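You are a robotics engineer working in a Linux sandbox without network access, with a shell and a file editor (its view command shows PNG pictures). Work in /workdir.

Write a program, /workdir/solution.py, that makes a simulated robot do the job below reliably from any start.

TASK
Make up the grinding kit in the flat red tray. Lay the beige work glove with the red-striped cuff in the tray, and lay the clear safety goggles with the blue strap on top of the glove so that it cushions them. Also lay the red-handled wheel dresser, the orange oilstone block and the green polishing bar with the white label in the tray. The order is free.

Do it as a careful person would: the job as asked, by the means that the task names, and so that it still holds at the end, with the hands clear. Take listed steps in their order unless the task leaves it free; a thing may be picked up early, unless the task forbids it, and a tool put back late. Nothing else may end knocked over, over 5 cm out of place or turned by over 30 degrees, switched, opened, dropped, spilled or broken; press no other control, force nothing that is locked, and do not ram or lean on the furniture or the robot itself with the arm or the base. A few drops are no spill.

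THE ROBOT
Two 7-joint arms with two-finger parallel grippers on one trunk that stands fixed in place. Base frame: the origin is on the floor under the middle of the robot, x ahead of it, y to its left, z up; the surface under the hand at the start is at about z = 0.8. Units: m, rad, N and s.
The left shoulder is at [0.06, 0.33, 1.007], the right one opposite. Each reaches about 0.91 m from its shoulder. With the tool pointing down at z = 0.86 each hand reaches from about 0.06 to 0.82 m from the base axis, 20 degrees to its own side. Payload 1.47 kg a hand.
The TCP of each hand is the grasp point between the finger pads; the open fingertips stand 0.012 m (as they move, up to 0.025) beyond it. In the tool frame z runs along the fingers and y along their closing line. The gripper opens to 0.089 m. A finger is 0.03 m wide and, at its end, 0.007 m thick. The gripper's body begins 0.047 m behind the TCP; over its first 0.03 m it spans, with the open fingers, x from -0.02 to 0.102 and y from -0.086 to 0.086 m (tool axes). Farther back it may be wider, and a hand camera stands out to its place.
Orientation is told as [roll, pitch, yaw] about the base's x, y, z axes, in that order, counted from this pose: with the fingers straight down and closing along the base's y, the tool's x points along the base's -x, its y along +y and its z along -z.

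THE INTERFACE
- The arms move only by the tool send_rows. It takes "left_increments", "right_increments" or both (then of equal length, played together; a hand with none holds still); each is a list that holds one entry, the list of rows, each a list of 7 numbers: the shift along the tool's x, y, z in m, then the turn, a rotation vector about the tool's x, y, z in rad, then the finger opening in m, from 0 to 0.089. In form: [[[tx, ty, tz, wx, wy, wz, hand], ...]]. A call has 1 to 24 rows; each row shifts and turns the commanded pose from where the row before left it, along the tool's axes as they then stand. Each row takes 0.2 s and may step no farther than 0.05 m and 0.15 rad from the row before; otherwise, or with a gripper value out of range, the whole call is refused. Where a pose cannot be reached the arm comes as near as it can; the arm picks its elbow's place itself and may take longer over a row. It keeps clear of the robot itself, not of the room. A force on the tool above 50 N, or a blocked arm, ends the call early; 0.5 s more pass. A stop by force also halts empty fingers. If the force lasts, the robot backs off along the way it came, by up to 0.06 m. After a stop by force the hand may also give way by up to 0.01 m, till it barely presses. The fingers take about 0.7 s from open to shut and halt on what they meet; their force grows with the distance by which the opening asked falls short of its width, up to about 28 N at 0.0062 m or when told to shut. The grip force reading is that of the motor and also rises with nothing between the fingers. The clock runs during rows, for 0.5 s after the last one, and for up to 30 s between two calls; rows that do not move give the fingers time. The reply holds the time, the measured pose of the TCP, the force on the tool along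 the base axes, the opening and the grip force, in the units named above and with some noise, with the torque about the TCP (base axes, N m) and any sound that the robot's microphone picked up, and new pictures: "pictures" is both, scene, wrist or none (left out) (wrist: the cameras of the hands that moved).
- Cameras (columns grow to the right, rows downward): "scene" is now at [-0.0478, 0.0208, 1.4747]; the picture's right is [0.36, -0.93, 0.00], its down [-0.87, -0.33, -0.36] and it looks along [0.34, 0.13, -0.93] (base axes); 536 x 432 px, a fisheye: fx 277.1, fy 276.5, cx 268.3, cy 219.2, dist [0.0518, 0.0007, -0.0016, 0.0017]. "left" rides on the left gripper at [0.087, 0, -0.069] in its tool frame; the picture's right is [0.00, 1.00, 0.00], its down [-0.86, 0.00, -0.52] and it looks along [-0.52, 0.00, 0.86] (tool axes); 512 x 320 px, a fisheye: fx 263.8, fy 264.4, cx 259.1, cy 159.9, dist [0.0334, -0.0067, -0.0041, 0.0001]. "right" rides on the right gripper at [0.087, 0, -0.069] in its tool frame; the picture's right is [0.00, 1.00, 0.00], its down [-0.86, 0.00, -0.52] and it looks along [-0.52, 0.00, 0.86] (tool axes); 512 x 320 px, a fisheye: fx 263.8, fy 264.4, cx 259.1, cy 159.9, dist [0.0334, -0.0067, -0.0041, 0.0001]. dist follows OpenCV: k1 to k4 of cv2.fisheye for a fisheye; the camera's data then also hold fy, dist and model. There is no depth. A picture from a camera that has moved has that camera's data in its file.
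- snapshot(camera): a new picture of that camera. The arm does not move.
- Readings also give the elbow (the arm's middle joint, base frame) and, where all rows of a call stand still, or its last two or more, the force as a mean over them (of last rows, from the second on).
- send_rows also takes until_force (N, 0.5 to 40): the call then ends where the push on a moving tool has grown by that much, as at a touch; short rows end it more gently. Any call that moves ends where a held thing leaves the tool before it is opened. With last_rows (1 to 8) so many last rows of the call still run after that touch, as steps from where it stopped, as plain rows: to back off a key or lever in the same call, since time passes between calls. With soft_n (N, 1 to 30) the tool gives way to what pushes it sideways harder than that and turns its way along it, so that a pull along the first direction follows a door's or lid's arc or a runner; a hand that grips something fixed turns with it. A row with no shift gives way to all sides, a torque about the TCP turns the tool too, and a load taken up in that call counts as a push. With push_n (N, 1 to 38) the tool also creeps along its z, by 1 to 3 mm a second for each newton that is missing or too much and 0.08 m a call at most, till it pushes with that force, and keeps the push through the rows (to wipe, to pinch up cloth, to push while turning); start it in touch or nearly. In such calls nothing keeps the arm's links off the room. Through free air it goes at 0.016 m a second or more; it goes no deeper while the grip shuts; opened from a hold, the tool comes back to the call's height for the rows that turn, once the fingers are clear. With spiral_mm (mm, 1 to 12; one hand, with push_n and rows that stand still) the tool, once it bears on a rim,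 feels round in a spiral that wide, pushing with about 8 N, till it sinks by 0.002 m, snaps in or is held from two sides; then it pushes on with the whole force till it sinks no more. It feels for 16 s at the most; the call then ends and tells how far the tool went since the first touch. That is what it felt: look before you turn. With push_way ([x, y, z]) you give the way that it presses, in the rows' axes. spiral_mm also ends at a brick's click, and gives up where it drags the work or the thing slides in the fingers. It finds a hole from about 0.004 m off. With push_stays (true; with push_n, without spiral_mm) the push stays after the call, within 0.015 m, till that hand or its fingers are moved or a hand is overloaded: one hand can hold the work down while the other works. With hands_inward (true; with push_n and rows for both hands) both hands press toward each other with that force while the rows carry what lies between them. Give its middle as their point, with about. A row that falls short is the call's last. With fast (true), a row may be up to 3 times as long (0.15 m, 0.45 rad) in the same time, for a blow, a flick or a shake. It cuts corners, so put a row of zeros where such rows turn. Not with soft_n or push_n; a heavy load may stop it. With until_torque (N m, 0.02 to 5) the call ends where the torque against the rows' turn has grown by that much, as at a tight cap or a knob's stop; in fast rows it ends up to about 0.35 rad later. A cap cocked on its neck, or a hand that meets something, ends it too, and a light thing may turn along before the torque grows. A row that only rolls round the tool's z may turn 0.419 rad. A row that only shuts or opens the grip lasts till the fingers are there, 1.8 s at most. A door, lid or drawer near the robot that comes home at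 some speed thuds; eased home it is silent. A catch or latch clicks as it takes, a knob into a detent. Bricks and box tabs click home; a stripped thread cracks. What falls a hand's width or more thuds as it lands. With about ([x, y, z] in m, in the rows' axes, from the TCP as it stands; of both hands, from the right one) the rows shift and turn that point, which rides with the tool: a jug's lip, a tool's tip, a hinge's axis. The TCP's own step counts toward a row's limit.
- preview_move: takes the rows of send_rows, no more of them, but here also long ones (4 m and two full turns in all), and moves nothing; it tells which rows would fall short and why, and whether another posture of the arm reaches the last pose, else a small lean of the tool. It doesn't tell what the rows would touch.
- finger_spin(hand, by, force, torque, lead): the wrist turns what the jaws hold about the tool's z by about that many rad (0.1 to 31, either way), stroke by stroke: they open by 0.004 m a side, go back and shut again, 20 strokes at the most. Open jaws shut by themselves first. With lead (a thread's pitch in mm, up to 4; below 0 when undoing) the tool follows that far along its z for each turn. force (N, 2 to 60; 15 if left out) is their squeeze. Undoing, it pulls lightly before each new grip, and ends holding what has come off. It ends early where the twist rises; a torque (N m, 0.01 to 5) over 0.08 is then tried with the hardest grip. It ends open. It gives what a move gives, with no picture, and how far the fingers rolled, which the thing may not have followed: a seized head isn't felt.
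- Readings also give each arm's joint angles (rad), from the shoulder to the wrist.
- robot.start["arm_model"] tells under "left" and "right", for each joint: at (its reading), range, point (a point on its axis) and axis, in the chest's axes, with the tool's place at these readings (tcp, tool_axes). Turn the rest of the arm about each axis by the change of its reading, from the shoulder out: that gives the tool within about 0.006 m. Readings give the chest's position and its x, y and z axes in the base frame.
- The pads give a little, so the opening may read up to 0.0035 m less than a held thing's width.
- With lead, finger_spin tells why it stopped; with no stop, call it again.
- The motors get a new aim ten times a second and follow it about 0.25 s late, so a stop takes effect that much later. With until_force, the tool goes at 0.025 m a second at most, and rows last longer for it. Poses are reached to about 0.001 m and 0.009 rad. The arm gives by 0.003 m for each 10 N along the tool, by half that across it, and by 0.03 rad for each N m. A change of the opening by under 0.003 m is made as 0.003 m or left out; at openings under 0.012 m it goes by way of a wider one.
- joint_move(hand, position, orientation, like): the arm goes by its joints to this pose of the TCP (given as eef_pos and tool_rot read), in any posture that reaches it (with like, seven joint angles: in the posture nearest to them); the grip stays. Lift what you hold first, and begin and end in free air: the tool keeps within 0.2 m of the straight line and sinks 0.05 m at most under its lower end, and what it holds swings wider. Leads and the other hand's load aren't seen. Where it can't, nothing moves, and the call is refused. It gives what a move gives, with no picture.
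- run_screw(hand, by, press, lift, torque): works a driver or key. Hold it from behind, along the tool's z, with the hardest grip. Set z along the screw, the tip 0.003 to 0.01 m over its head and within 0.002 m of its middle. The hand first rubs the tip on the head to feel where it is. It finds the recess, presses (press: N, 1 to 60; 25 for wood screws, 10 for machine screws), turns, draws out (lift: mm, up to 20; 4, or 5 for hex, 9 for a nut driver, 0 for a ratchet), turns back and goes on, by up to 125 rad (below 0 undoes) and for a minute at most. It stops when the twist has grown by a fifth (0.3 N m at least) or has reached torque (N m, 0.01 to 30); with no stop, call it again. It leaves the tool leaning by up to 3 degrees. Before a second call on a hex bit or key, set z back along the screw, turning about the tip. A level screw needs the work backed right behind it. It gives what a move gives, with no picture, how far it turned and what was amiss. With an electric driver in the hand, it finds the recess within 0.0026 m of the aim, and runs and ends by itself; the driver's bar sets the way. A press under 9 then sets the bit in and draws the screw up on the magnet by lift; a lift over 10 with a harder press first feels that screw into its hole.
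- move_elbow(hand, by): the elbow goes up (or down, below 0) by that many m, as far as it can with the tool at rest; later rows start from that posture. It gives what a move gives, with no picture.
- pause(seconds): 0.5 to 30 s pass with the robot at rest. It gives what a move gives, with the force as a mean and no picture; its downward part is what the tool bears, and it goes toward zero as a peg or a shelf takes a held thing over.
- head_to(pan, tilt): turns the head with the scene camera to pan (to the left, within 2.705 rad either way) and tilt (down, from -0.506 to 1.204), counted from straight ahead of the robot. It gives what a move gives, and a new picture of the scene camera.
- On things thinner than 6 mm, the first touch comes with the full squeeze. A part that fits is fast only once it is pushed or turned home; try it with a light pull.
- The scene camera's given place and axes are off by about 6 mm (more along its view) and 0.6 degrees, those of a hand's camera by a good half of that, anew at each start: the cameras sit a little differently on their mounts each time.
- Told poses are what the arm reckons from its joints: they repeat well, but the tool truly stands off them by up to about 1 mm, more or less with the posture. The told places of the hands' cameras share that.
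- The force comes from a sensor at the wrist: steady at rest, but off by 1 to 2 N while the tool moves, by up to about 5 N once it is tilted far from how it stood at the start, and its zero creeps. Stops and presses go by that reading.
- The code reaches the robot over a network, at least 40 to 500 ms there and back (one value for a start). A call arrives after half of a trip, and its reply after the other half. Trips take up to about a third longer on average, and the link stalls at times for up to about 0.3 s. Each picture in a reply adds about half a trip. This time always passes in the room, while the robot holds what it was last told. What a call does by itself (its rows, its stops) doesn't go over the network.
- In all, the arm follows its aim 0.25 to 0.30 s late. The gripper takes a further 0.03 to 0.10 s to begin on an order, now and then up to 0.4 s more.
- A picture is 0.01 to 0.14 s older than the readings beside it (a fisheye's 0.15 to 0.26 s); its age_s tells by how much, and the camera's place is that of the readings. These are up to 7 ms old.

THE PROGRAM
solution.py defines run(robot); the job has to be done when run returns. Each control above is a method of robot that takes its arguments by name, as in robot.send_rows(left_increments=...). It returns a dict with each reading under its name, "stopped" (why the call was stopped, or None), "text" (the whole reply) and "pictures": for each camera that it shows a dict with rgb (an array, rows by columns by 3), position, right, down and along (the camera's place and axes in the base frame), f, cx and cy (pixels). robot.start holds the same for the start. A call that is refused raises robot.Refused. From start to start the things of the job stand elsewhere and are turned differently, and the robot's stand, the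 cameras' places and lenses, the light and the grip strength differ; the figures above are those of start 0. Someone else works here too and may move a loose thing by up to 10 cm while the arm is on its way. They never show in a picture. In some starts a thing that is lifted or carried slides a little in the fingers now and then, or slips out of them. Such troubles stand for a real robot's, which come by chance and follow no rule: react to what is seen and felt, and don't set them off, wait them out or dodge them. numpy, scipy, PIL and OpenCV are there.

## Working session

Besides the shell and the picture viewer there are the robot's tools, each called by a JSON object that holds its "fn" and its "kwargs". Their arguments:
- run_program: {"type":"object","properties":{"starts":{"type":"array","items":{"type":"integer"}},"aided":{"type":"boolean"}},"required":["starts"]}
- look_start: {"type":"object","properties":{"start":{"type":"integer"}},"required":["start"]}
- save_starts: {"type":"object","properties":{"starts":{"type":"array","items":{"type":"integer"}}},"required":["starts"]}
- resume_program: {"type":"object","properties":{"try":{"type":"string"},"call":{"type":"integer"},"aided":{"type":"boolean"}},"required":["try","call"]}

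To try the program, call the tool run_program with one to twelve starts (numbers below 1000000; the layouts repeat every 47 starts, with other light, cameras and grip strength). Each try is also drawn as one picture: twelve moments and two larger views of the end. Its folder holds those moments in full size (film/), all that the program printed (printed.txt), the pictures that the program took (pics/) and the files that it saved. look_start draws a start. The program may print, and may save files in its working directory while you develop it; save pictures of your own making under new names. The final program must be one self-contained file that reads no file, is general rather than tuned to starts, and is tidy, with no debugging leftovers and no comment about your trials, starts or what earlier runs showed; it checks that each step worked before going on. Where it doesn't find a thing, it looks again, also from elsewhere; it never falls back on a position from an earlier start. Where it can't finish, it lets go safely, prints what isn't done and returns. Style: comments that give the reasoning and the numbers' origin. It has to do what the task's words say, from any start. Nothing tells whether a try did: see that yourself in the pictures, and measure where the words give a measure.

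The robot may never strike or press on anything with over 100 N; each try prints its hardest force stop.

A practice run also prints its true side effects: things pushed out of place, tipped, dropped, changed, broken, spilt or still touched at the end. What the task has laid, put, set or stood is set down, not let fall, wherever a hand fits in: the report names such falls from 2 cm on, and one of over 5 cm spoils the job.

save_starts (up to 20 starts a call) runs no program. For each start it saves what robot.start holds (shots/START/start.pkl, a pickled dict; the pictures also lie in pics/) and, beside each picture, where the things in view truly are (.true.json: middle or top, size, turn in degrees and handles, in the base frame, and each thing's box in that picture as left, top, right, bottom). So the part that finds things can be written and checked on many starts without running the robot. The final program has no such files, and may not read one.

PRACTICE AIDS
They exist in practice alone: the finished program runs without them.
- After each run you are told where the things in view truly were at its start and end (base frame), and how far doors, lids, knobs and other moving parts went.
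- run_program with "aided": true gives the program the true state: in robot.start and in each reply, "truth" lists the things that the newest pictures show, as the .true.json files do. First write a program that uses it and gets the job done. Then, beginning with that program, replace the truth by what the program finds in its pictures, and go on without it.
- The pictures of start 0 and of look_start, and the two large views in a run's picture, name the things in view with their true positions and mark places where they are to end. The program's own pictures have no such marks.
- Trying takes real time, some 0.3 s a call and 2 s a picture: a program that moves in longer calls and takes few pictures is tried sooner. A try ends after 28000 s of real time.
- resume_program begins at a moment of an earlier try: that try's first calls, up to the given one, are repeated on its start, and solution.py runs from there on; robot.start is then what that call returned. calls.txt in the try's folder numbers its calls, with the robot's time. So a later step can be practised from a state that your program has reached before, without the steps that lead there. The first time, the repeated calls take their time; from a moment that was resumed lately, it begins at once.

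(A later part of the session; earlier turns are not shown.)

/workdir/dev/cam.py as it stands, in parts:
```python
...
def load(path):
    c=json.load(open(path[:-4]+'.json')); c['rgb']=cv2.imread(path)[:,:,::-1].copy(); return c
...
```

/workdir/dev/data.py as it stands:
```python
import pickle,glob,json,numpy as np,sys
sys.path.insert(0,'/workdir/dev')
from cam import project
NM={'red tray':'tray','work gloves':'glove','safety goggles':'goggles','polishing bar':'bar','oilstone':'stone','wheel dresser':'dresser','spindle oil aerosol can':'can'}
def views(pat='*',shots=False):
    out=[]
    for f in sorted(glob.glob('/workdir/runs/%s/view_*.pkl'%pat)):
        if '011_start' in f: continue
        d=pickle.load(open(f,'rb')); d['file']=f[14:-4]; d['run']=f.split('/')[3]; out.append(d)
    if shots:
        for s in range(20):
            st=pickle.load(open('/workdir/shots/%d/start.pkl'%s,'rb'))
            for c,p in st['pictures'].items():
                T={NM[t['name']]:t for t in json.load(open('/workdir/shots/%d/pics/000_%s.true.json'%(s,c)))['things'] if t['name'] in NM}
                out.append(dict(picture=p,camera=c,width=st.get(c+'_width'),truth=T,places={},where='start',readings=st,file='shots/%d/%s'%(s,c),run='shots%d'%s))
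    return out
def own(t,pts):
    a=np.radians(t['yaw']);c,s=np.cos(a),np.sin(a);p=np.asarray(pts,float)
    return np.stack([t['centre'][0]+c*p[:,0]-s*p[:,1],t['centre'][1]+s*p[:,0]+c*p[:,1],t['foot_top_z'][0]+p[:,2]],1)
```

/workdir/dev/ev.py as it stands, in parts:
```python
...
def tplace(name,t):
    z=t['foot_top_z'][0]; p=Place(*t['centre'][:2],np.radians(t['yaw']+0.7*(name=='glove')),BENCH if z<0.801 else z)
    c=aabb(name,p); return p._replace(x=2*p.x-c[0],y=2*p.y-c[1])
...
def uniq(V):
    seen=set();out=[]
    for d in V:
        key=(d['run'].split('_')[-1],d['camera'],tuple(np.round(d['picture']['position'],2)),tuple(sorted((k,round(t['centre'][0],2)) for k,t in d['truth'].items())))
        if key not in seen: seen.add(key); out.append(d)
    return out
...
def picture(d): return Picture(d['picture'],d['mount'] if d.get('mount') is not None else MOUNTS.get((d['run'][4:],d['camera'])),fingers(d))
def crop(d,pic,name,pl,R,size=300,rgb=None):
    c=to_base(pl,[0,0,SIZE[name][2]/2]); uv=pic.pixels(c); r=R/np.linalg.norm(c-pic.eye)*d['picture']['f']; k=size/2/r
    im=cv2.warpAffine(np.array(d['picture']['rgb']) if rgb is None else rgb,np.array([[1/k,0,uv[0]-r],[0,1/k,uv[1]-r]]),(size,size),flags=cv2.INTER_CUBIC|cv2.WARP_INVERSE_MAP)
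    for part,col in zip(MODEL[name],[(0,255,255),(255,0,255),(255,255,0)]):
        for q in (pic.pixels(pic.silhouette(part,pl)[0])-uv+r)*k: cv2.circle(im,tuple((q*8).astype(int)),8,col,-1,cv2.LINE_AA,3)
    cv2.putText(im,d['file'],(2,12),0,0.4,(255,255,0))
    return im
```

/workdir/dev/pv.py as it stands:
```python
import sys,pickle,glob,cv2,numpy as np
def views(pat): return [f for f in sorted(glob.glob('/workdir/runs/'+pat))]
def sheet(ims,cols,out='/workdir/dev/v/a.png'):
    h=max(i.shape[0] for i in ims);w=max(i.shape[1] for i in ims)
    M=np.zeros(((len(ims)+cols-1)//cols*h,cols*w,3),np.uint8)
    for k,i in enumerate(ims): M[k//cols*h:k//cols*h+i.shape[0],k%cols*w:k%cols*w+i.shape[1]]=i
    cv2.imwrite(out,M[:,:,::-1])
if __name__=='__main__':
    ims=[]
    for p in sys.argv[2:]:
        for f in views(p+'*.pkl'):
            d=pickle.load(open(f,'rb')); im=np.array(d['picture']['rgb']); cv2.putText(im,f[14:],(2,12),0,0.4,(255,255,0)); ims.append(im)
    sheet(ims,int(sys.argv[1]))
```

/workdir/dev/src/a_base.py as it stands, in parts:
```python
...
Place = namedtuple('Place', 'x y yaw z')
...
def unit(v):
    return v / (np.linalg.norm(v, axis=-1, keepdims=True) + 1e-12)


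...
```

{"fn": "run_program", "kwargs": {"starts": [12,13,14,15,16,17,18,19,59,51,56,54], "aided": true}}

```text
start 12: the program ran to its end; ended at 302 s after 163 calls; force stops 0; side effects: none; picture: runs/031_start12/film.png
truly, at the start (base frame, m): work gloves middle [0.525, 0.254, 0.813], turned -172.0 degrees; tray top [0.621, -0.088, 0.802], turned 171.0 degrees; safety goggles middle [0.629, 0.574, 0.837], turned 174.0 degrees; wheel dresser middle [0.472, -0.368, 0.812], turned -7.0 degrees; oilstone middle [0.664, -0.41, 0.81], turned -43.0 degrees; polishing bar middle [0.817, 0.239, 0.815], turned -131.0 degrees; red tray middle [0.621, -0.088, 0.812], turned 171.0 degrees
truly, at the end (base frame, m): work gloves middle [0.666, -0.059, 0.816], turned 170.0 degrees; tray top [0.621, -0.088, 0.802], turned 171.0 degrees; safety goggles middle [0.666, -0.055, 0.866], turned 101.0 degrees; wheel dresser middle [0.704, -0.194, 0.815], turned -9.0 degrees; oilstone middle [0.49, -0.007, 0.813], turned 81.0 degrees; polishing bar middle [0.49, -0.157, 0.818], turned 171.0 degrees
SHIFT goggles True dw -1.2 overlap 0.48 px 5784
The kit is made up.

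start 13: the program ran to its end; ended at 525 s after 284 calls; force stops 0; side effects: none; picture: runs/031_start13/film.png
truly, at the start (base frame, m): work gloves middle [0.492, 0.552, 0.813], turned -113.0 degrees; tray top [0.65, -0.026, 0.802], turned -88.0 degrees; safety goggles middle [0.742, 0.511, 0.837], turned 170.0 degrees; wheel dresser middle [0.42, -0.14, 0.812], turned 66.0 degrees; oilstone middle [0.788, -0.339, 0.81], turned 92.0 degrees; polishing bar middle [0.672, 0.267, 0.815], turned 103.0 degrees; red tray middle [0.65, -0.026, 0.812], turned -88.0 degrees
truly, at the end (base frame, m): work gloves middle [0.466, 0.56, 0.826], turned -133.0 degrees; tray top [0.65, -0.026, 0.802], turned -88.0 degrees; safety goggles middle [0.742, 0.511, 0.837], turned 170.0 degrees; wheel dresser middle [0.604, 0.053, 0.815], turned 91.0 degrees; oilstone middle [0.698, -0.144, 0.813], turned 91.0 degrees; polishing bar middle [0.679, 0.096, 0.818], turned 92.0 degrees
Setback: the glove slipped out of the fingers
Setback: cannot find the glove
Setback: cannot find the glove
Setback: cannot find the glove
Setback: cannot find the glove
Setback: cannot find the glove
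Setback: cannot find the glove
Setback: cannot find the glove
Setback: the bar slipped out of the fingers
Not done: glove, goggles

start 14: the program ran to its end; ended at 282 s after 148 calls; force stops 0; side effects: none; picture: runs/031_start14/film.png
truly, at the start (base frame, m): work gloves middle [0.469, 0.253, 0.813], turned 90.0 degrees; tray top [0.665, -0.109, 0.802], turned 15.0 degrees; safety goggles middle [0.76, 0.349, 0.837], turned -179.0 degrees; wheel dresser middle [0.488, -0.395, 0.812], turned -18.0 degrees; oilstone middle [0.849, -0.398, 0.81], turned -156.0 degrees; polishing bar middle [0.631, 0.277, 0.815], turned 86.0 degrees; red tray middle [0.665, -0.109, 0.812], turned 15.0 degrees
truly, at the end (base frame, m): work gloves middle [0.691, -0.055, 0.816], turned -168.0 degrees; tray top [0.665, -0.109, 0.802], turned 15.0 degrees; safety goggles middle [0.694, -0.059, 0.866], turned 137.0 degrees; wheel dresser middle [0.597, -0.215, 0.815], turned 15.0 degrees; oilstone middle [0.76, -0.18, 0.813], turned -165.0 degrees; polishing bar middle [0.511, -0.087, 0.818], turned 106.0 degrees
SHIFT bar True dw -1.7 overlap 0.83 px 16103
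The kit is made up.

start 15: the program ran to its end; ended at 317 s after 161 calls; force stops 0; side effects: none; picture: runs/031_start15/film.png
truly, at the start (base frame, m): work gloves middle [0.55, 0.436, 0.813], turned -73.0 degrees; tray top [0.547, -0.123, 0.802], turned 5.0 degrees; safety goggles middle [0.791, 0.447, 0.837], turned 18.0 degrees; wheel dresser middle [0.488, -0.411, 0.812], turned -20.0 degrees; oilstone middle [0.833, -0.387, 0.81], turned 28.0 degrees; polishing bar middle [0.801, 0.165, 0.815], turned 80.0 degrees; red tray middle [0.547, -0.123, 0.812], turned 5.0 degrees
truly, at the end (base frame, m): work gloves middle [0.49, -0.085, 0.816], turned -177.0 degrees; tray top [0.547, -0.123, 0.802], turned 5.0 degrees; safety goggles middle [0.496, -0.083, 0.866], turned -89.0 degrees; wheel dresser middle [0.478, -0.22, 0.815], turned 5.0 degrees; oilstone middle [0.664, -0.205, 0.813], turned 6.0 degrees; polishing bar middle [0.689, -0.077, 0.818], turned 90.0 degrees
SHIFT glove True dw 0.0 overlap 0.51 px 5830
The kit is made up.

start 16: the program ran to its end; ended at 275 s after 147 calls; force stops 0; side effects: none; picture: runs/031_start16/film.png
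truly, at the start (base frame, m): work gloves middle [0.431, 0.305, 0.813], turned 88.0 degrees; tray top [0.658, -0.057, 0.802], turned 174.0 degrees; safety goggles middle [0.786, 0.561, 0.837], turned 8.0 degrees; wheel dresser middle [0.506, -0.394, 0.812], turned 4.0 degrees; oilstone middle [0.632, -0.263, 0.81], turned 179.0 degrees; polishing bar middle [0.703, 0.288, 0.815], turned -27.0 degrees; red tray middle [0.658, -0.057, 0.812], turned 174.0 degrees
truly, at the end (base frame, m): work gloves middle [0.705, -0.019, 0.816], turned 173.0 degrees; tray top [0.658, -0.057, 0.802], turned 174.0 degrees; safety goggles middle [0.712, -0.021, 0.866], turned -100.0 degrees; wheel dresser middle [0.58, -0.138, 0.815], turned -6.0 degrees; oilstone middle [0.733, -0.157, 0.813], turned 174.0 degrees; polishing bar middle [0.518, -0.013, 0.818], turned -96.0 degrees
SHIFT glove True dw -2.9 overlap 0.75 px 36829
SHIFT goggles True dw -0.8 overlap 0.52 px 4408
The kit is made up.

start 17: the program ran to its end; ended at 302 s after 153 calls; force stops 0; side effects: none; picture: runs/031_start17/film.png
truly, at the start (base frame, m): work gloves middle [0.491, 0.302, 0.813], turned 36.0 degrees; tray top [0.56, -0.081, 0.802], turned 17.0 degrees; safety goggles middle [0.776, 0.507, 0.837], turned -33.0 degrees; wheel dresser middle [0.598, -0.414, 0.812], turned 174.0 degrees; oilstone middle [0.78, -0.387, 0.81], turned 118.0 degrees; polishing bar middle [0.844, 0.273, 0.815], turned -38.0 degrees; red tray middle [0.56, -0.081, 0.812], turned 17.0 degrees
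truly, at the end (base frame, m): work gloves middle [0.502, -0.052, 0.816], turned 16.0 degrees; tray top [0.56, -0.081, 0.802], turned 17.0 degrees; safety goggles middle [0.497, -0.053, 0.866], turned -75.0 degrees; wheel dresser middle [0.527, -0.183, 0.815], turned -163.0 degrees; oilstone middle [0.681, -0.138, 0.813], turned -163.0 degrees; polishing bar middle [0.688, -0.005, 0.818], turned -73.0 degrees
SHIFT glove True dw 0.0 overlap 0.58 px 6170
The kit is made up.

start 18: the program ran to its end; ended at 286 s after 155 calls; force stops 0; side effects: none; picture: runs/031_start18/film.png
truly, at the start (base frame, m): work gloves middle [0.467, 0.35, 0.813], turned -100.0 degrees; tray top [0.652, -0.008, 0.802], turned -170.0 degrees; safety goggles middle [0.598, 0.642, 0.837], turned -106.0 degrees; wheel dresser middle [0.436, -0.377, 0.812], turned 159.0 degrees; oilstone middle [0.669, -0.343, 0.81], turned 135.0 degrees; polishing bar middle [0.682, 0.454, 0.815], turned -138.0 degrees; red tray middle [0.652, -0.008, 0.812], turned -170.0 degrees; spindle oil aerosol can middle [0.65, 0.801, 0.92], turned 60.0 degrees
truly, at the end (base frame, m): work gloves middle [0.692, 0.045, 0.816], turned -171.0 degrees; tray top [0.653, -0.012, 0.802], turned -170.0 degrees; safety goggles middle [0.696, 0.048, 0.866], turned -76.0 degrees; wheel dresser middle [0.704, -0.094, 0.815], turned -170.0 degrees; oilstone middle [0.51, -0.018, 0.813], turned 100.0 degrees; polishing bar middle [0.549, -0.12, 0.818], turned -170.0 degrees
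SHIFT glove True dw 0.0 overlap 0.66 px 3568
The kit is made up.

start 19: the program ran to its end; ended at 366 s after 200 calls; force stops 0; side effects: none; picture: runs/031_start19/film.png
truly, at the start (base frame, m): work gloves middle [0.421, 0.365, 0.813], turned 161.0 degrees; tray top [0.528, -0.1, 0.802], turned -88.0 degrees; safety goggles middle [0.714, 0.462, 0.837], turned 57.0 degrees; wheel dresser middle [0.339, -0.343, 0.812], turned -91.0 degrees; oilstone middle [0.74, -0.412, 0.81], turned 171.0 degrees; polishing bar middle [0.742, 0.224, 0.815], turned -41.0 degrees; red tray middle [0.528, -0.1, 0.812], turned -88.0 degrees
truly, at the end (base frame, m): work gloves middle [0.472, -0.051, 0.816], turned 89.0 degrees; tray top [0.527, -0.1, 0.802], turned -88.0 degrees; safety goggles middle [0.483, -0.059, 0.866], turned -5.0 degrees; wheel dresser middle [0.615, -0.051, 0.815], turned -88.0 degrees; oilstone middle [0.468, -0.249, 0.813], turned -178.0 degrees; polishing bar middle [0.611, -0.215, 0.818], turned -89.0 degrees; spindle oil aerosol can middle [0.528, 0.72, 0.92], turned 60.0 degrees
SHIFT glove True dw 0.0 overlap 0.49 px 4701
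Setback: the bar slipped out of the fingers
Setback: the bar slipped out of the fingers
SHIFT bar True dw -0.7 overlap 0.53 px 33177
The kit is made up.

start 59: the program ran to its end; ended at 433 s after 235 calls; force stops 0; side effects: none; picture: runs/031_start59/film.png
truly, at the start (base frame, m): work gloves middle [0.525, 0.254, 0.813], turned -172.0 degrees; tray top [0.621, -0.088, 0.802], turned 171.0 degrees; safety goggles middle [0.629, 0.574, 0.837], turned 174.0 degrees; wheel dresser middle [0.472, -0.368, 0.812], turned -7.0 degrees; oilstone middle [0.664, -0.41, 0.81], turned -43.0 degrees; polishing bar middle [0.817, 0.239, 0.815], turned -131.0 degrees; red tray middle [0.621, -0.088, 0.812], turned 171.0 degrees
truly, at the end (base frame, m): work gloves middle [0.664, -0.059, 0.816], turned 170.0 degrees; tray top [0.621, -0.088, 0.802], turned 171.0 degrees; safety goggles middle [0.666, -0.058, 0.866], turned 115.0 degrees; wheel dresser middle [0.479, -0.017, 0.815], turned 81.0 degrees; oilstone middle [0.632, -0.179, 0.813], turned -9.0 degrees; polishing bar middle [0.488, -0.156, 0.818], turned 172.0 degrees
SHIFT glove True dw 0.0 overlap 0.68 px 22813
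Setback: the glove slipped out of the fingers
Setback: the dresser slipped out of the fingers
Setback: the dresser slipped out of the fingers
SHIFT goggles True dw -3.6 overlap 0.13 px 7215
The kit is made up.

start 51: the program ran to its end; ended at 366 s after 163 calls; force stops 0; side effects: none; picture: runs/031_start51/film.png
truly, at the start (base frame, m): work gloves middle [0.46, 0.264, 0.813], turned 18.0 degrees; tray top [0.541, -0.133, 0.802], turned -76.0 degrees; safety goggles middle [0.771, 0.514, 0.837], turned 81.0 degrees; wheel dresser middle [0.434, -0.471, 0.812], turned -4.0 degrees; oilstone middle [0.841, -0.443, 0.81], turned -103.0 degrees; polishing bar middle [0.766, 0.297, 0.815], turned -61.0 degrees; red tray middle [0.541, -0.133, 0.812], turned -76.0 degrees
truly, at the end (base frame, m): work gloves middle [0.578, -0.084, 0.816], turned 98.0 degrees; tray top [0.541, -0.133, 0.802], turned -76.0 degrees; safety goggles middle [0.587, -0.088, 0.866], turned 8.0 degrees; wheel dresser middle [0.535, -0.286, 0.815], turned 14.0 degrees; oilstone middle [0.434, -0.037, 0.813], turned -73.0 degrees; polishing bar middle [0.463, -0.189, 0.818], turned -76.0 degrees
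SHIFT glove True dw 0.0 overlap 0.41 px 5476
SHIFT goggles True dw -2.3 overlap 0.31 px 6132
The kit is made up.

start 56: the program ran to its end; ended at 291 s after 164 calls; force stops 0; side effects: none; picture: runs/031_start56/film.png
truly, at the start (base frame, m): work gloves middle [0.531, 0.381, 0.813], turned 3.0 degrees; tray top [0.766, -0.077, 0.802], turned 9.0 degrees; safety goggles middle [0.777, 0.593, 0.837], turned -179.0 degrees; wheel dresser middle [0.461, -0.331, 0.812], turned 157.0 degrees; oilstone middle [0.766, -0.355, 0.81], turned -47.0 degrees; polishing bar middle [0.744, 0.265, 0.815], turned -98.0 degrees; red tray middle [0.766, -0.077, 0.812], turned 9.0 degrees
truly, at the end (base frame, m): work gloves middle [0.797, -0.037, 0.816], turned -176.0 degrees; tray top [0.766, -0.077, 0.802], turned 9.0 degrees; safety goggles middle [0.775, -0.04, 0.866], turned 145.0 degrees; wheel dresser middle [0.745, -0.171, 0.815], turned -171.0 degrees; oilstone middle [0.625, -0.173, 0.813], turned -81.0 degrees; polishing bar middle [0.618, -0.035, 0.818], turned -81.0 degrees
The kit is made up.

start 54: the program ran to its end; ended at 311 s after 160 calls; force stops 0; side effects: none; picture: runs/031_start54/film.png
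truly, at the start (base frame, m): work gloves middle [0.513, 0.222, 0.813], turned -16.0 degrees; tray top [0.622, -0.083, 0.802], turned -176.0 degrees; safety goggles middle [0.711, 0.463, 0.837], turned -42.0 degrees; wheel dresser middle [0.644, -0.412, 0.812], turned 27.0 degrees; oilstone middle [0.805, -0.403, 0.81], turned -117.0 degrees; polishing bar middle [0.878, 0.152, 0.815], turned -132.0 degrees; red tray middle [0.622, -0.083, 0.812], turned -176.0 degrees
truly, at the end (base frame, m): work gloves middle [0.662, -0.041, 0.816], turned -177.0 degrees; tray top [0.622, -0.083, 0.802], turned -176.0 degrees; safety goggles middle [0.67, -0.035, 0.866], turned -86.0 degrees; wheel dresser middle [0.688, -0.167, 0.815], turned 4.0 degrees; oilstone middle [0.474, -0.037, 0.813], turned -85.0 degrees; polishing bar middle [0.524, -0.179, 0.818], turned -175.0 degrees
SHIFT glove True dw 0.0 overlap 0.64 px 3795
SHIFT bar True dw -0.4 overlap 0.68 px 18195
The kit is made up.
```

```bash
cd /workdir/dev; grep -n "" ../runs/031_start13/log.txt | sed -n '/PLAN glove/,/cannot find/p' | grep -v "^[0-9]*:  *[0-9]* .* reach<travel\|park" | cut -c1-210 | sed -n 3,40p; python3 pv.py 3 031_start13/view_04 031_start13/view_05 031_start13/view_06[0-5]
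```

```text
40:      SEEN glove 0.486 0.556 -113 z0.800 shown 1.00 match 1.01 doubt 4 moved 18
41:      SEEN goggles 0.742 0.506 169 z0.800 shown 1.00 match 0.89 doubt 5 moved 11
42:    PLAN glove [ 0.486  0.556 -1.965  0.8  ] left cost 1.5 open 0.089 pick [-0.   -0.26  2.99] hold [-0.   -0.44  2.99] at [ 0.099 -0.001  0.035] spot [-0.025  0.     0.   ] target 0.651 -0.053 91 (0.3s)
44: 33   67.8 PICTURE left approach<put<attempt glove(0.492 0.552 -113 z0.800-0.826 t0) tray(0.650 -0.026 -88 z0.800-0.825 t0) goggles(0.742 0.511 170 z0.799-0.876 t1) dresser(0.420 -0.140 66 z0.800-0.823 t0) s
45: 34   70.7 l lower<descend<pinch_glove    n10 u3.0 p [0.4793, 0.4439, 0.8262] r [-0.26, 0.0, -2.12] F [-0.5, -0.1, 0.7] w 0.0887 q [-2.2, -0.5, 2.0, 2.2, 0.4, 1.0, 0.5] STOP stopped in row 10 (left hand): th
46: 35   73.0 l reach<pinch_glove<move_glove n8   p [0.4578, 0.4571, 0.8296] r [-0.26, -0.0, -2.12] F [0.4, 0.0, -0.3] w 0.0887 q [-2.2, -0.5, 1.9, 2.2, 0.3, 0.9, 0.5] 
47: 36   76.7 l pinch_glove<move_glove<put   n13 p8 p [0.4468, 0.4644, 0.8345] r [-0.44, 0.0, -2.12] F [-0.1, -1.1, 6.4] w 0.0527 q [-2.2, -0.6, 1.9, 2.1, 0.3, 1.1, 0.6] 
48: 37   78.1 l set_fingers<grip<pinch_glove n1   p [0.4452, 0.4663, 0.8402] r [-0.46, -0.01, -2.12] F [-4.5, 0.3, 20.8] w 0.0357 q [-2.2, -0.6, 1.9, 2.1, 0.2, 1.1, 0.6] 
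49:      HELD glove [101 -27  21] yaw -115.0 tilt 64 [0.789, 0.876]
50: 38   80.6 l haul<move_glove<put          n10  p [0.4419, 0.466, 0.9766] r [-0.43, 0.0, -2.12] F [0.0, 0.1, -0.4] w 0.0000 q [-1.9, -0.4, 1.6, 2.0, 0.1, 1.4, 0.6] STOP stopped in row 10 (left hand): the held
51:      HELD glove [ 93  36 150] yaw -133.0 tilt 5 [0.788, 0.864]
52:Setback: the glove slipped out of the fingers
53: 39   81.6 l set_fingers<let_go<attempt   n1   p [0.4418, 0.4658, 0.9765] r [-0.43, 0.0, -2.12] F [0.0, 0.3, -0.4] w 0.0139 q [-1.9, -0.4, 1.6, 2.0, 0.1, 1.4, 0.6] 
54:    PLAN glove [0.442 0.466 0.    0.8  ] left cost 2.1 open 0.089 pick [ 0.15  0.26 -0.16] hold [ 0.15  0.44 -0.16] at [ 0.096 -0.     0.037] spot [ 0.025 -0.02  -0.2  ] target 0.669 -0.003 79 (0.3s)
56: 42   87.0 PICTURE left view<inspect<approach glove(0.466 0.560 -133 z0.789-0.864 t6) tray(0.650 -0.026 -88 z0.800-0.825 t0) goggles(0.742 0.511 170 z0.799-0.876 t1) dresser(0.420 -0.140 66 z0.800-0.823 t0) 
58: 46   92.6 PICTURE scene survey<locate<inspect glove(0.466 0.560 -133 z0.789-0.864 t6) tray(0.650 -0.026 -88 z0.800-0.825 t0) goggles(0.742 0.511 170 z0.799-0.876 t1) dresser(0.420 -0.140 66 z0.800-0.823 t0)
59:      SEEN dresser 0.420 -0.147 65 z0.800 shown 1.00 match 0.99 doubt 11 moved 7
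62: 50  101.3 PICTURE left view<locate<inspect glove(0.466 0.560 -133 z0.789-0.864 t6) tray(0.650 -0.026 -88 z0.800-0.825 t0) goggles(0.742 0.511 170 z0.799-0.876 t1) dresser(0.420 -0.140 66 z0.800-0.823 t0) st
63:      SEEN dresser 0.411 -0.155 66 z0.800 shown 1.00 match 0.87 doubt 10 moved 16
65: 53  108.0 PICTURE left view<locate<inspect glove(0.466 0.560 -133 z0.789-0.864 t6) tray(0.650 -0.026 -88 z0.800-0.825 t0) goggles(0.742 0.511 170 z0.799-0.876 t1) dresser(0.420 -0.140 66 z0.800-0.823 t0) st
67: 56  112.7 PICTURE left view<locate<inspect glove(0.466 0.560 -133 z0.789-0.864 t6) tray(0.650 -0.026 -88 z0.800-0.825 t0) goggles(0.742 0.511 170 z0.799-0.876 t1) dresser(0.420 -0.140 66 z0.800-0.823 t0) st
68:      SEEN dresser 0.403 -0.166 67 z0.800 shown 1.00 match 0.78 doubt 21 moved 30
71: 60  122.0 PICTURE right view<locate<inspect glove(0.466 0.560 -133 z0.789-0.864 t6) tray(0.650 -0.026 -88 z0.800-0.825 t0) goggles(0.742 0.511 170 z0.799-0.876 t1) dresser(0.420 -0.140 66 z0.800-0.823 t0) s
72:      SEEN goggles 0.754 0.498 146 z0.800 shown 0.30 match 0.92 doubt 32 moved 37
73:      SEEN bar 0.668 0.294 103 z0.800 shown 0.59 match 1.02 doubt 23 moved 33
75: 63  126.4 PICTURE right view<locate<inspect glove(0.466 0.560 -133 z0.789-0.864 t6) tray(0.650 -0.026 -88 z0.800-0.825 t0) goggles(0.742 0.511 170 z0.799-0.876 t1) dresser(0.420 -0.140 66 z0.800-0.823 t0) s
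76:Setback: cannot find the glove
144:    PLAN glove [ 0.56  -0.499 -0.037  0.8  ] right cost 0.4 open 0.089 pick [ 0.    0.26 -0.16] hold [ 0.    0.44 -0.16] at [ 0.099 -0.001  0.035] spot [-0.025  0.02   0.   ] target 0.631 -0.054 91 (0.3s)
146:136  269.1 r reach<travel<view            n15  p [0.5159, -0.4834, 1.0527] r [-0.01, 0.47, 2.81] F [0.4, -0.5, 0.9] w 0.0887 q [-0.7, -0.4, 0.4, 2.3, 0.2, 0.7, -0.2] 
147:138  270.1 PICTURE right view<inspect<approach glove(0.466 0.560 -133 z0.789-0.864 t6) tray(0.650 -0.026 -88 z0.800-0.825 t0) goggles(0.742 0.511 170 z0.799-0.876 t1) dresser(0.420 -0.140 66 z0.800-0.823 t0
149:142  275.2 PICTURE scene survey<locate<inspect glove(0.466 0.560 -133 z0.789-0.864 t6) tray(0.650 -0.026 -88 z0.800-0.825 t0) goggles(0.742 0.511 170 z0.799-0.876 t1) dresser(0.420 -0.140 66 z0.800-0.823 t0
150:      SEEN dresser 0.420 -0.147 65 z0.800 shown 1.00 match 0.99 doubt 11 moved 7
151:143  281.7 l reach<travel<view            n24  p [0.5677, 0.1621, 1.1324] r [0.19, -0.03, -1.94] F [-0.2, -0.3, -0.3] w 0.0887 q [-1.6, -0.3, 1.7, 1.5, 0.4, 1.4, 1.3] 
152:144  282.7 l reach<travel<view            n2   p [0.5846, 0.1415, 1.1315] r [0.19, -0.04, -1.94] F [-0.3, -0.3, -0.1] w 0.0887 q [-1.8, -0.4, 1.8, 1.4, 0.5, 1.4, 1.3] 
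153:146  283.9 PICTURE left view<locate<inspect glove(0.466 0.560 -133 z0.789-0.864 t6) tray(0.650 -0.026 -88 z0.800-0.825 t0) goggles(0.742 0.511 170 z0.799-0.876 t1) dresser(0.420 -0.140 66 z0.800-0.823 t0) s
154:      SEEN dresser 0.411 -0.155 66 z0.800 shown 1.00 match 0.87 doubt 11 moved 16
155:147  288.8 l reach<travel<view            n16  p [0.6416, 0.5411, 1.1488] r [0.26, 0.16, -1.92] F [-0.4, 0.2, 0.2] w 0.0887 q [-2.7, -0.5, 1.9, 1.2, 0.6, 1.4, 0.5] 
156:149  289.9 PICTURE left view<locate<inspect glove(0.466 0.560 -133 z0.789-0.864 t6) tray(0.650 -0.026 -88 z0.800-0.825 t0) goggles(0.742 0.511 170 z0.799-0.876 t1) dresser(0.420 -0.140 66 z0.800-0.823 t0) s
```

View /workdir/dev/v/a.png

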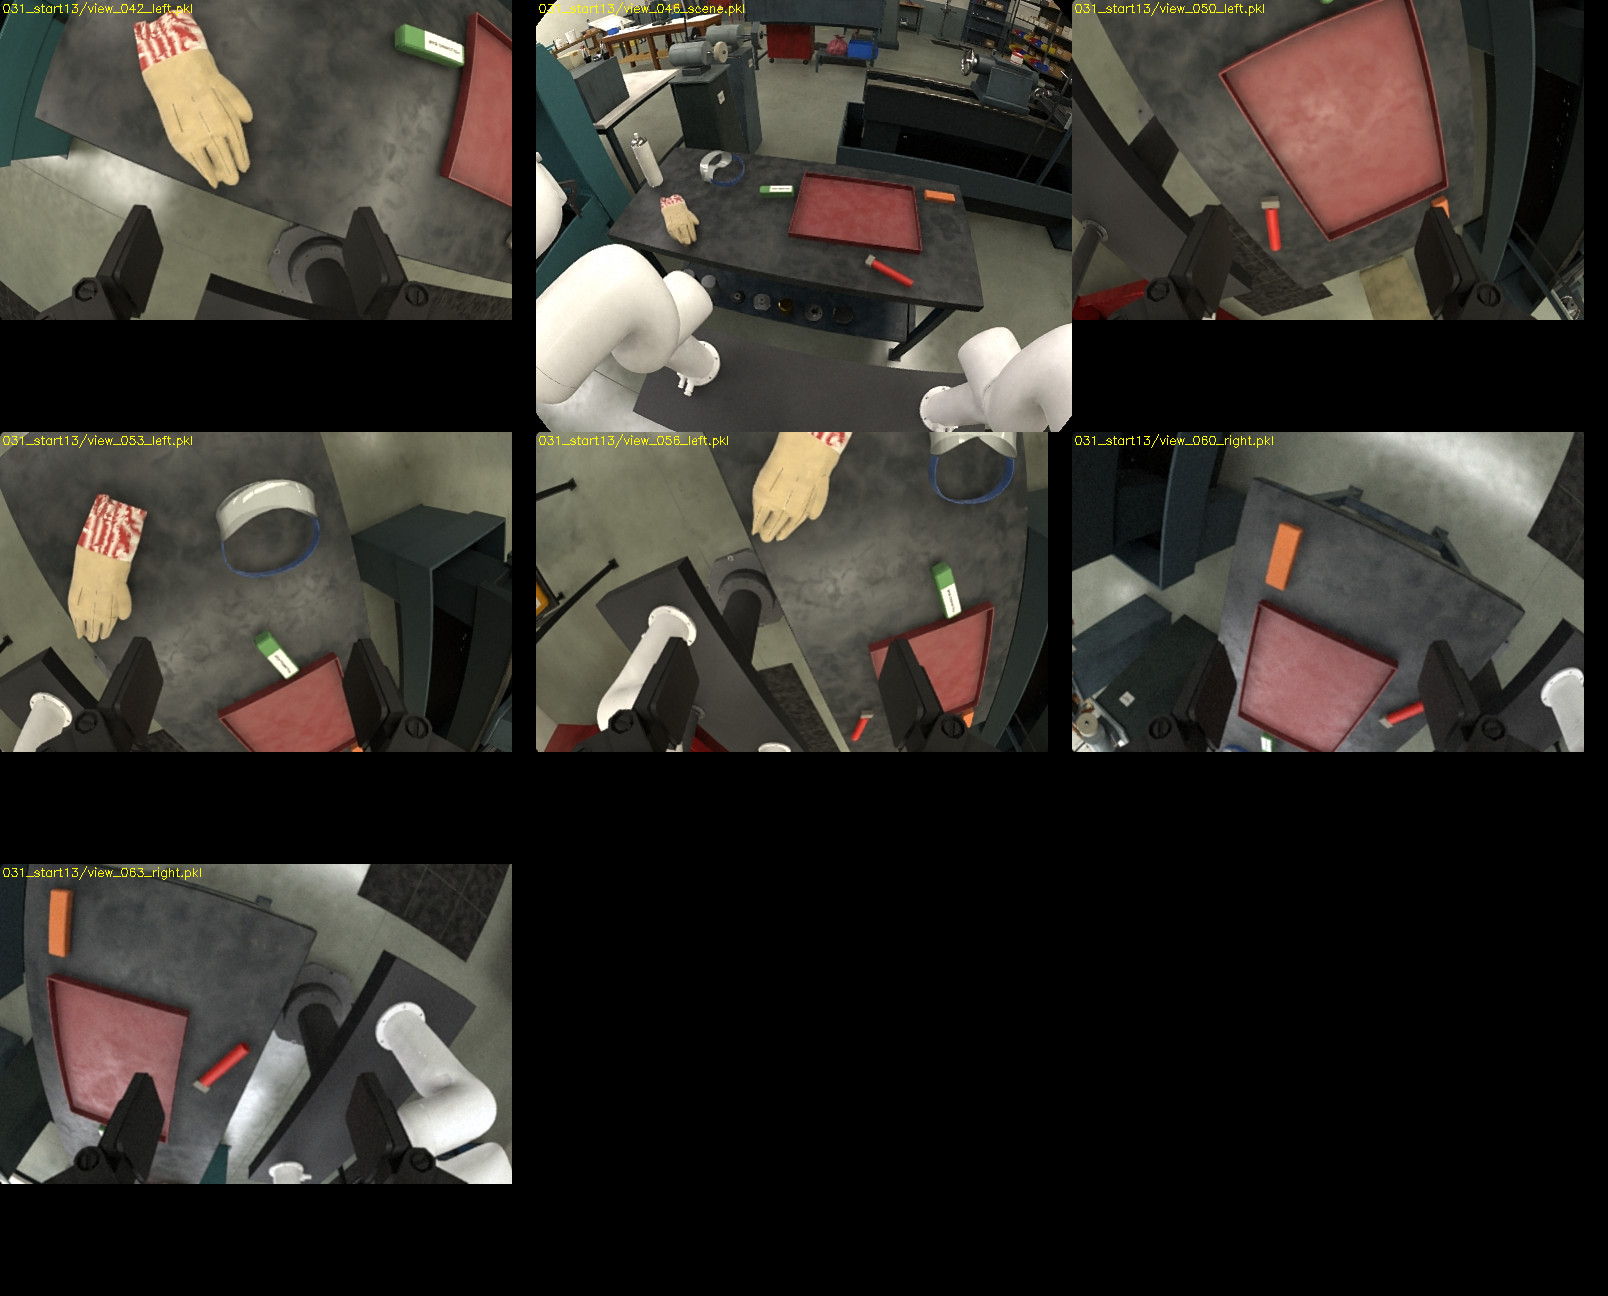

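```bash
cd /workdir/dev; ls ../runs/030_start48 | grep -v view_; head -c 600 ../runs/030_start48/printed.txt | tail -c 300; cat > t22.py <<'E'
from ev import *
import glob,pickle,itertools,pv
H=[]
for f in sorted(glob.glob('/workdir/runs/029_start7/view_*.pkl')+glob.glob('/workdir/runs/03[01]_*/view_*.pkl')):
    d=pickle.load(open(f,'rb')); d['run']=f.split('/')[3]; d['file']=f[14:-4]
    t=d['truth'].get('glove')
    if not t or d['where'].startswith(('approach','sense')): continue
    if t['foot_top_z'][1]<0.84 and t['tilt']<5: continue
    p=d['picture']; ray=np.array([*t['centre'][:2],0.81])-p['position']
    if unit(ray)@p['along']<0.85: continue
    g=d['truth'].get('goggles')
    if g and np.hypot(g['centre'][0]-t['centre'][0],g['centre'][1]-t['centre'][1])<0.12: continue
    H.append(d)
G={}
for d in H:
    t=d['truth']['glove']; G.setdefault((d['run'],round(t['centre'][0],2),round(t['centre'][1],2),round(t['tilt']/4)),[]).append(d)
G={k:uniq(v)[:6] for k,v in G.items()}
pickle.dump(G,open('/tmp/humps.pkl','wb'))
ims=[]
for k,v in G.items():
    d=min(v,key=lambda d:np.linalg.norm(np.array(d['picture']['position'][:2])-d['truth']['glove']['centre'][:2])); t=d['truth']['glove']
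    pic=picture(d); pl=Place(*t['centre'][:2],np.radians(t['yaw']),0.8)
    im=crop(d,pic,'glove',pl,0.19,260); cv2.putText(im,'t%d %.3f n%d'%(t['tilt'],t['foot_top_z'][1],len(v)),(2,26),0,0.45,(255,255,0)); ims.append(im)
pv.sheet(ims,5); print(len(ims))
E
python3 t22.py
```

```text
calls.txt
film
film.png
log.txt
pics
printed.txt
solution.py
 met something above the glove
Setback: the fingers met something above the glove
DROP bar [0.596 0.008 0.874] ([0.595, 0.007, 0.818], -64.0, 0, [0.803, 0.833])
Setback: the bar was let fall
DROP stone [ 0.726 -0.161  0.875] ([0.728, -0.163, 0.813], -178.0, 0, [0.803, 0.823])
Setback: the stone was 27
```

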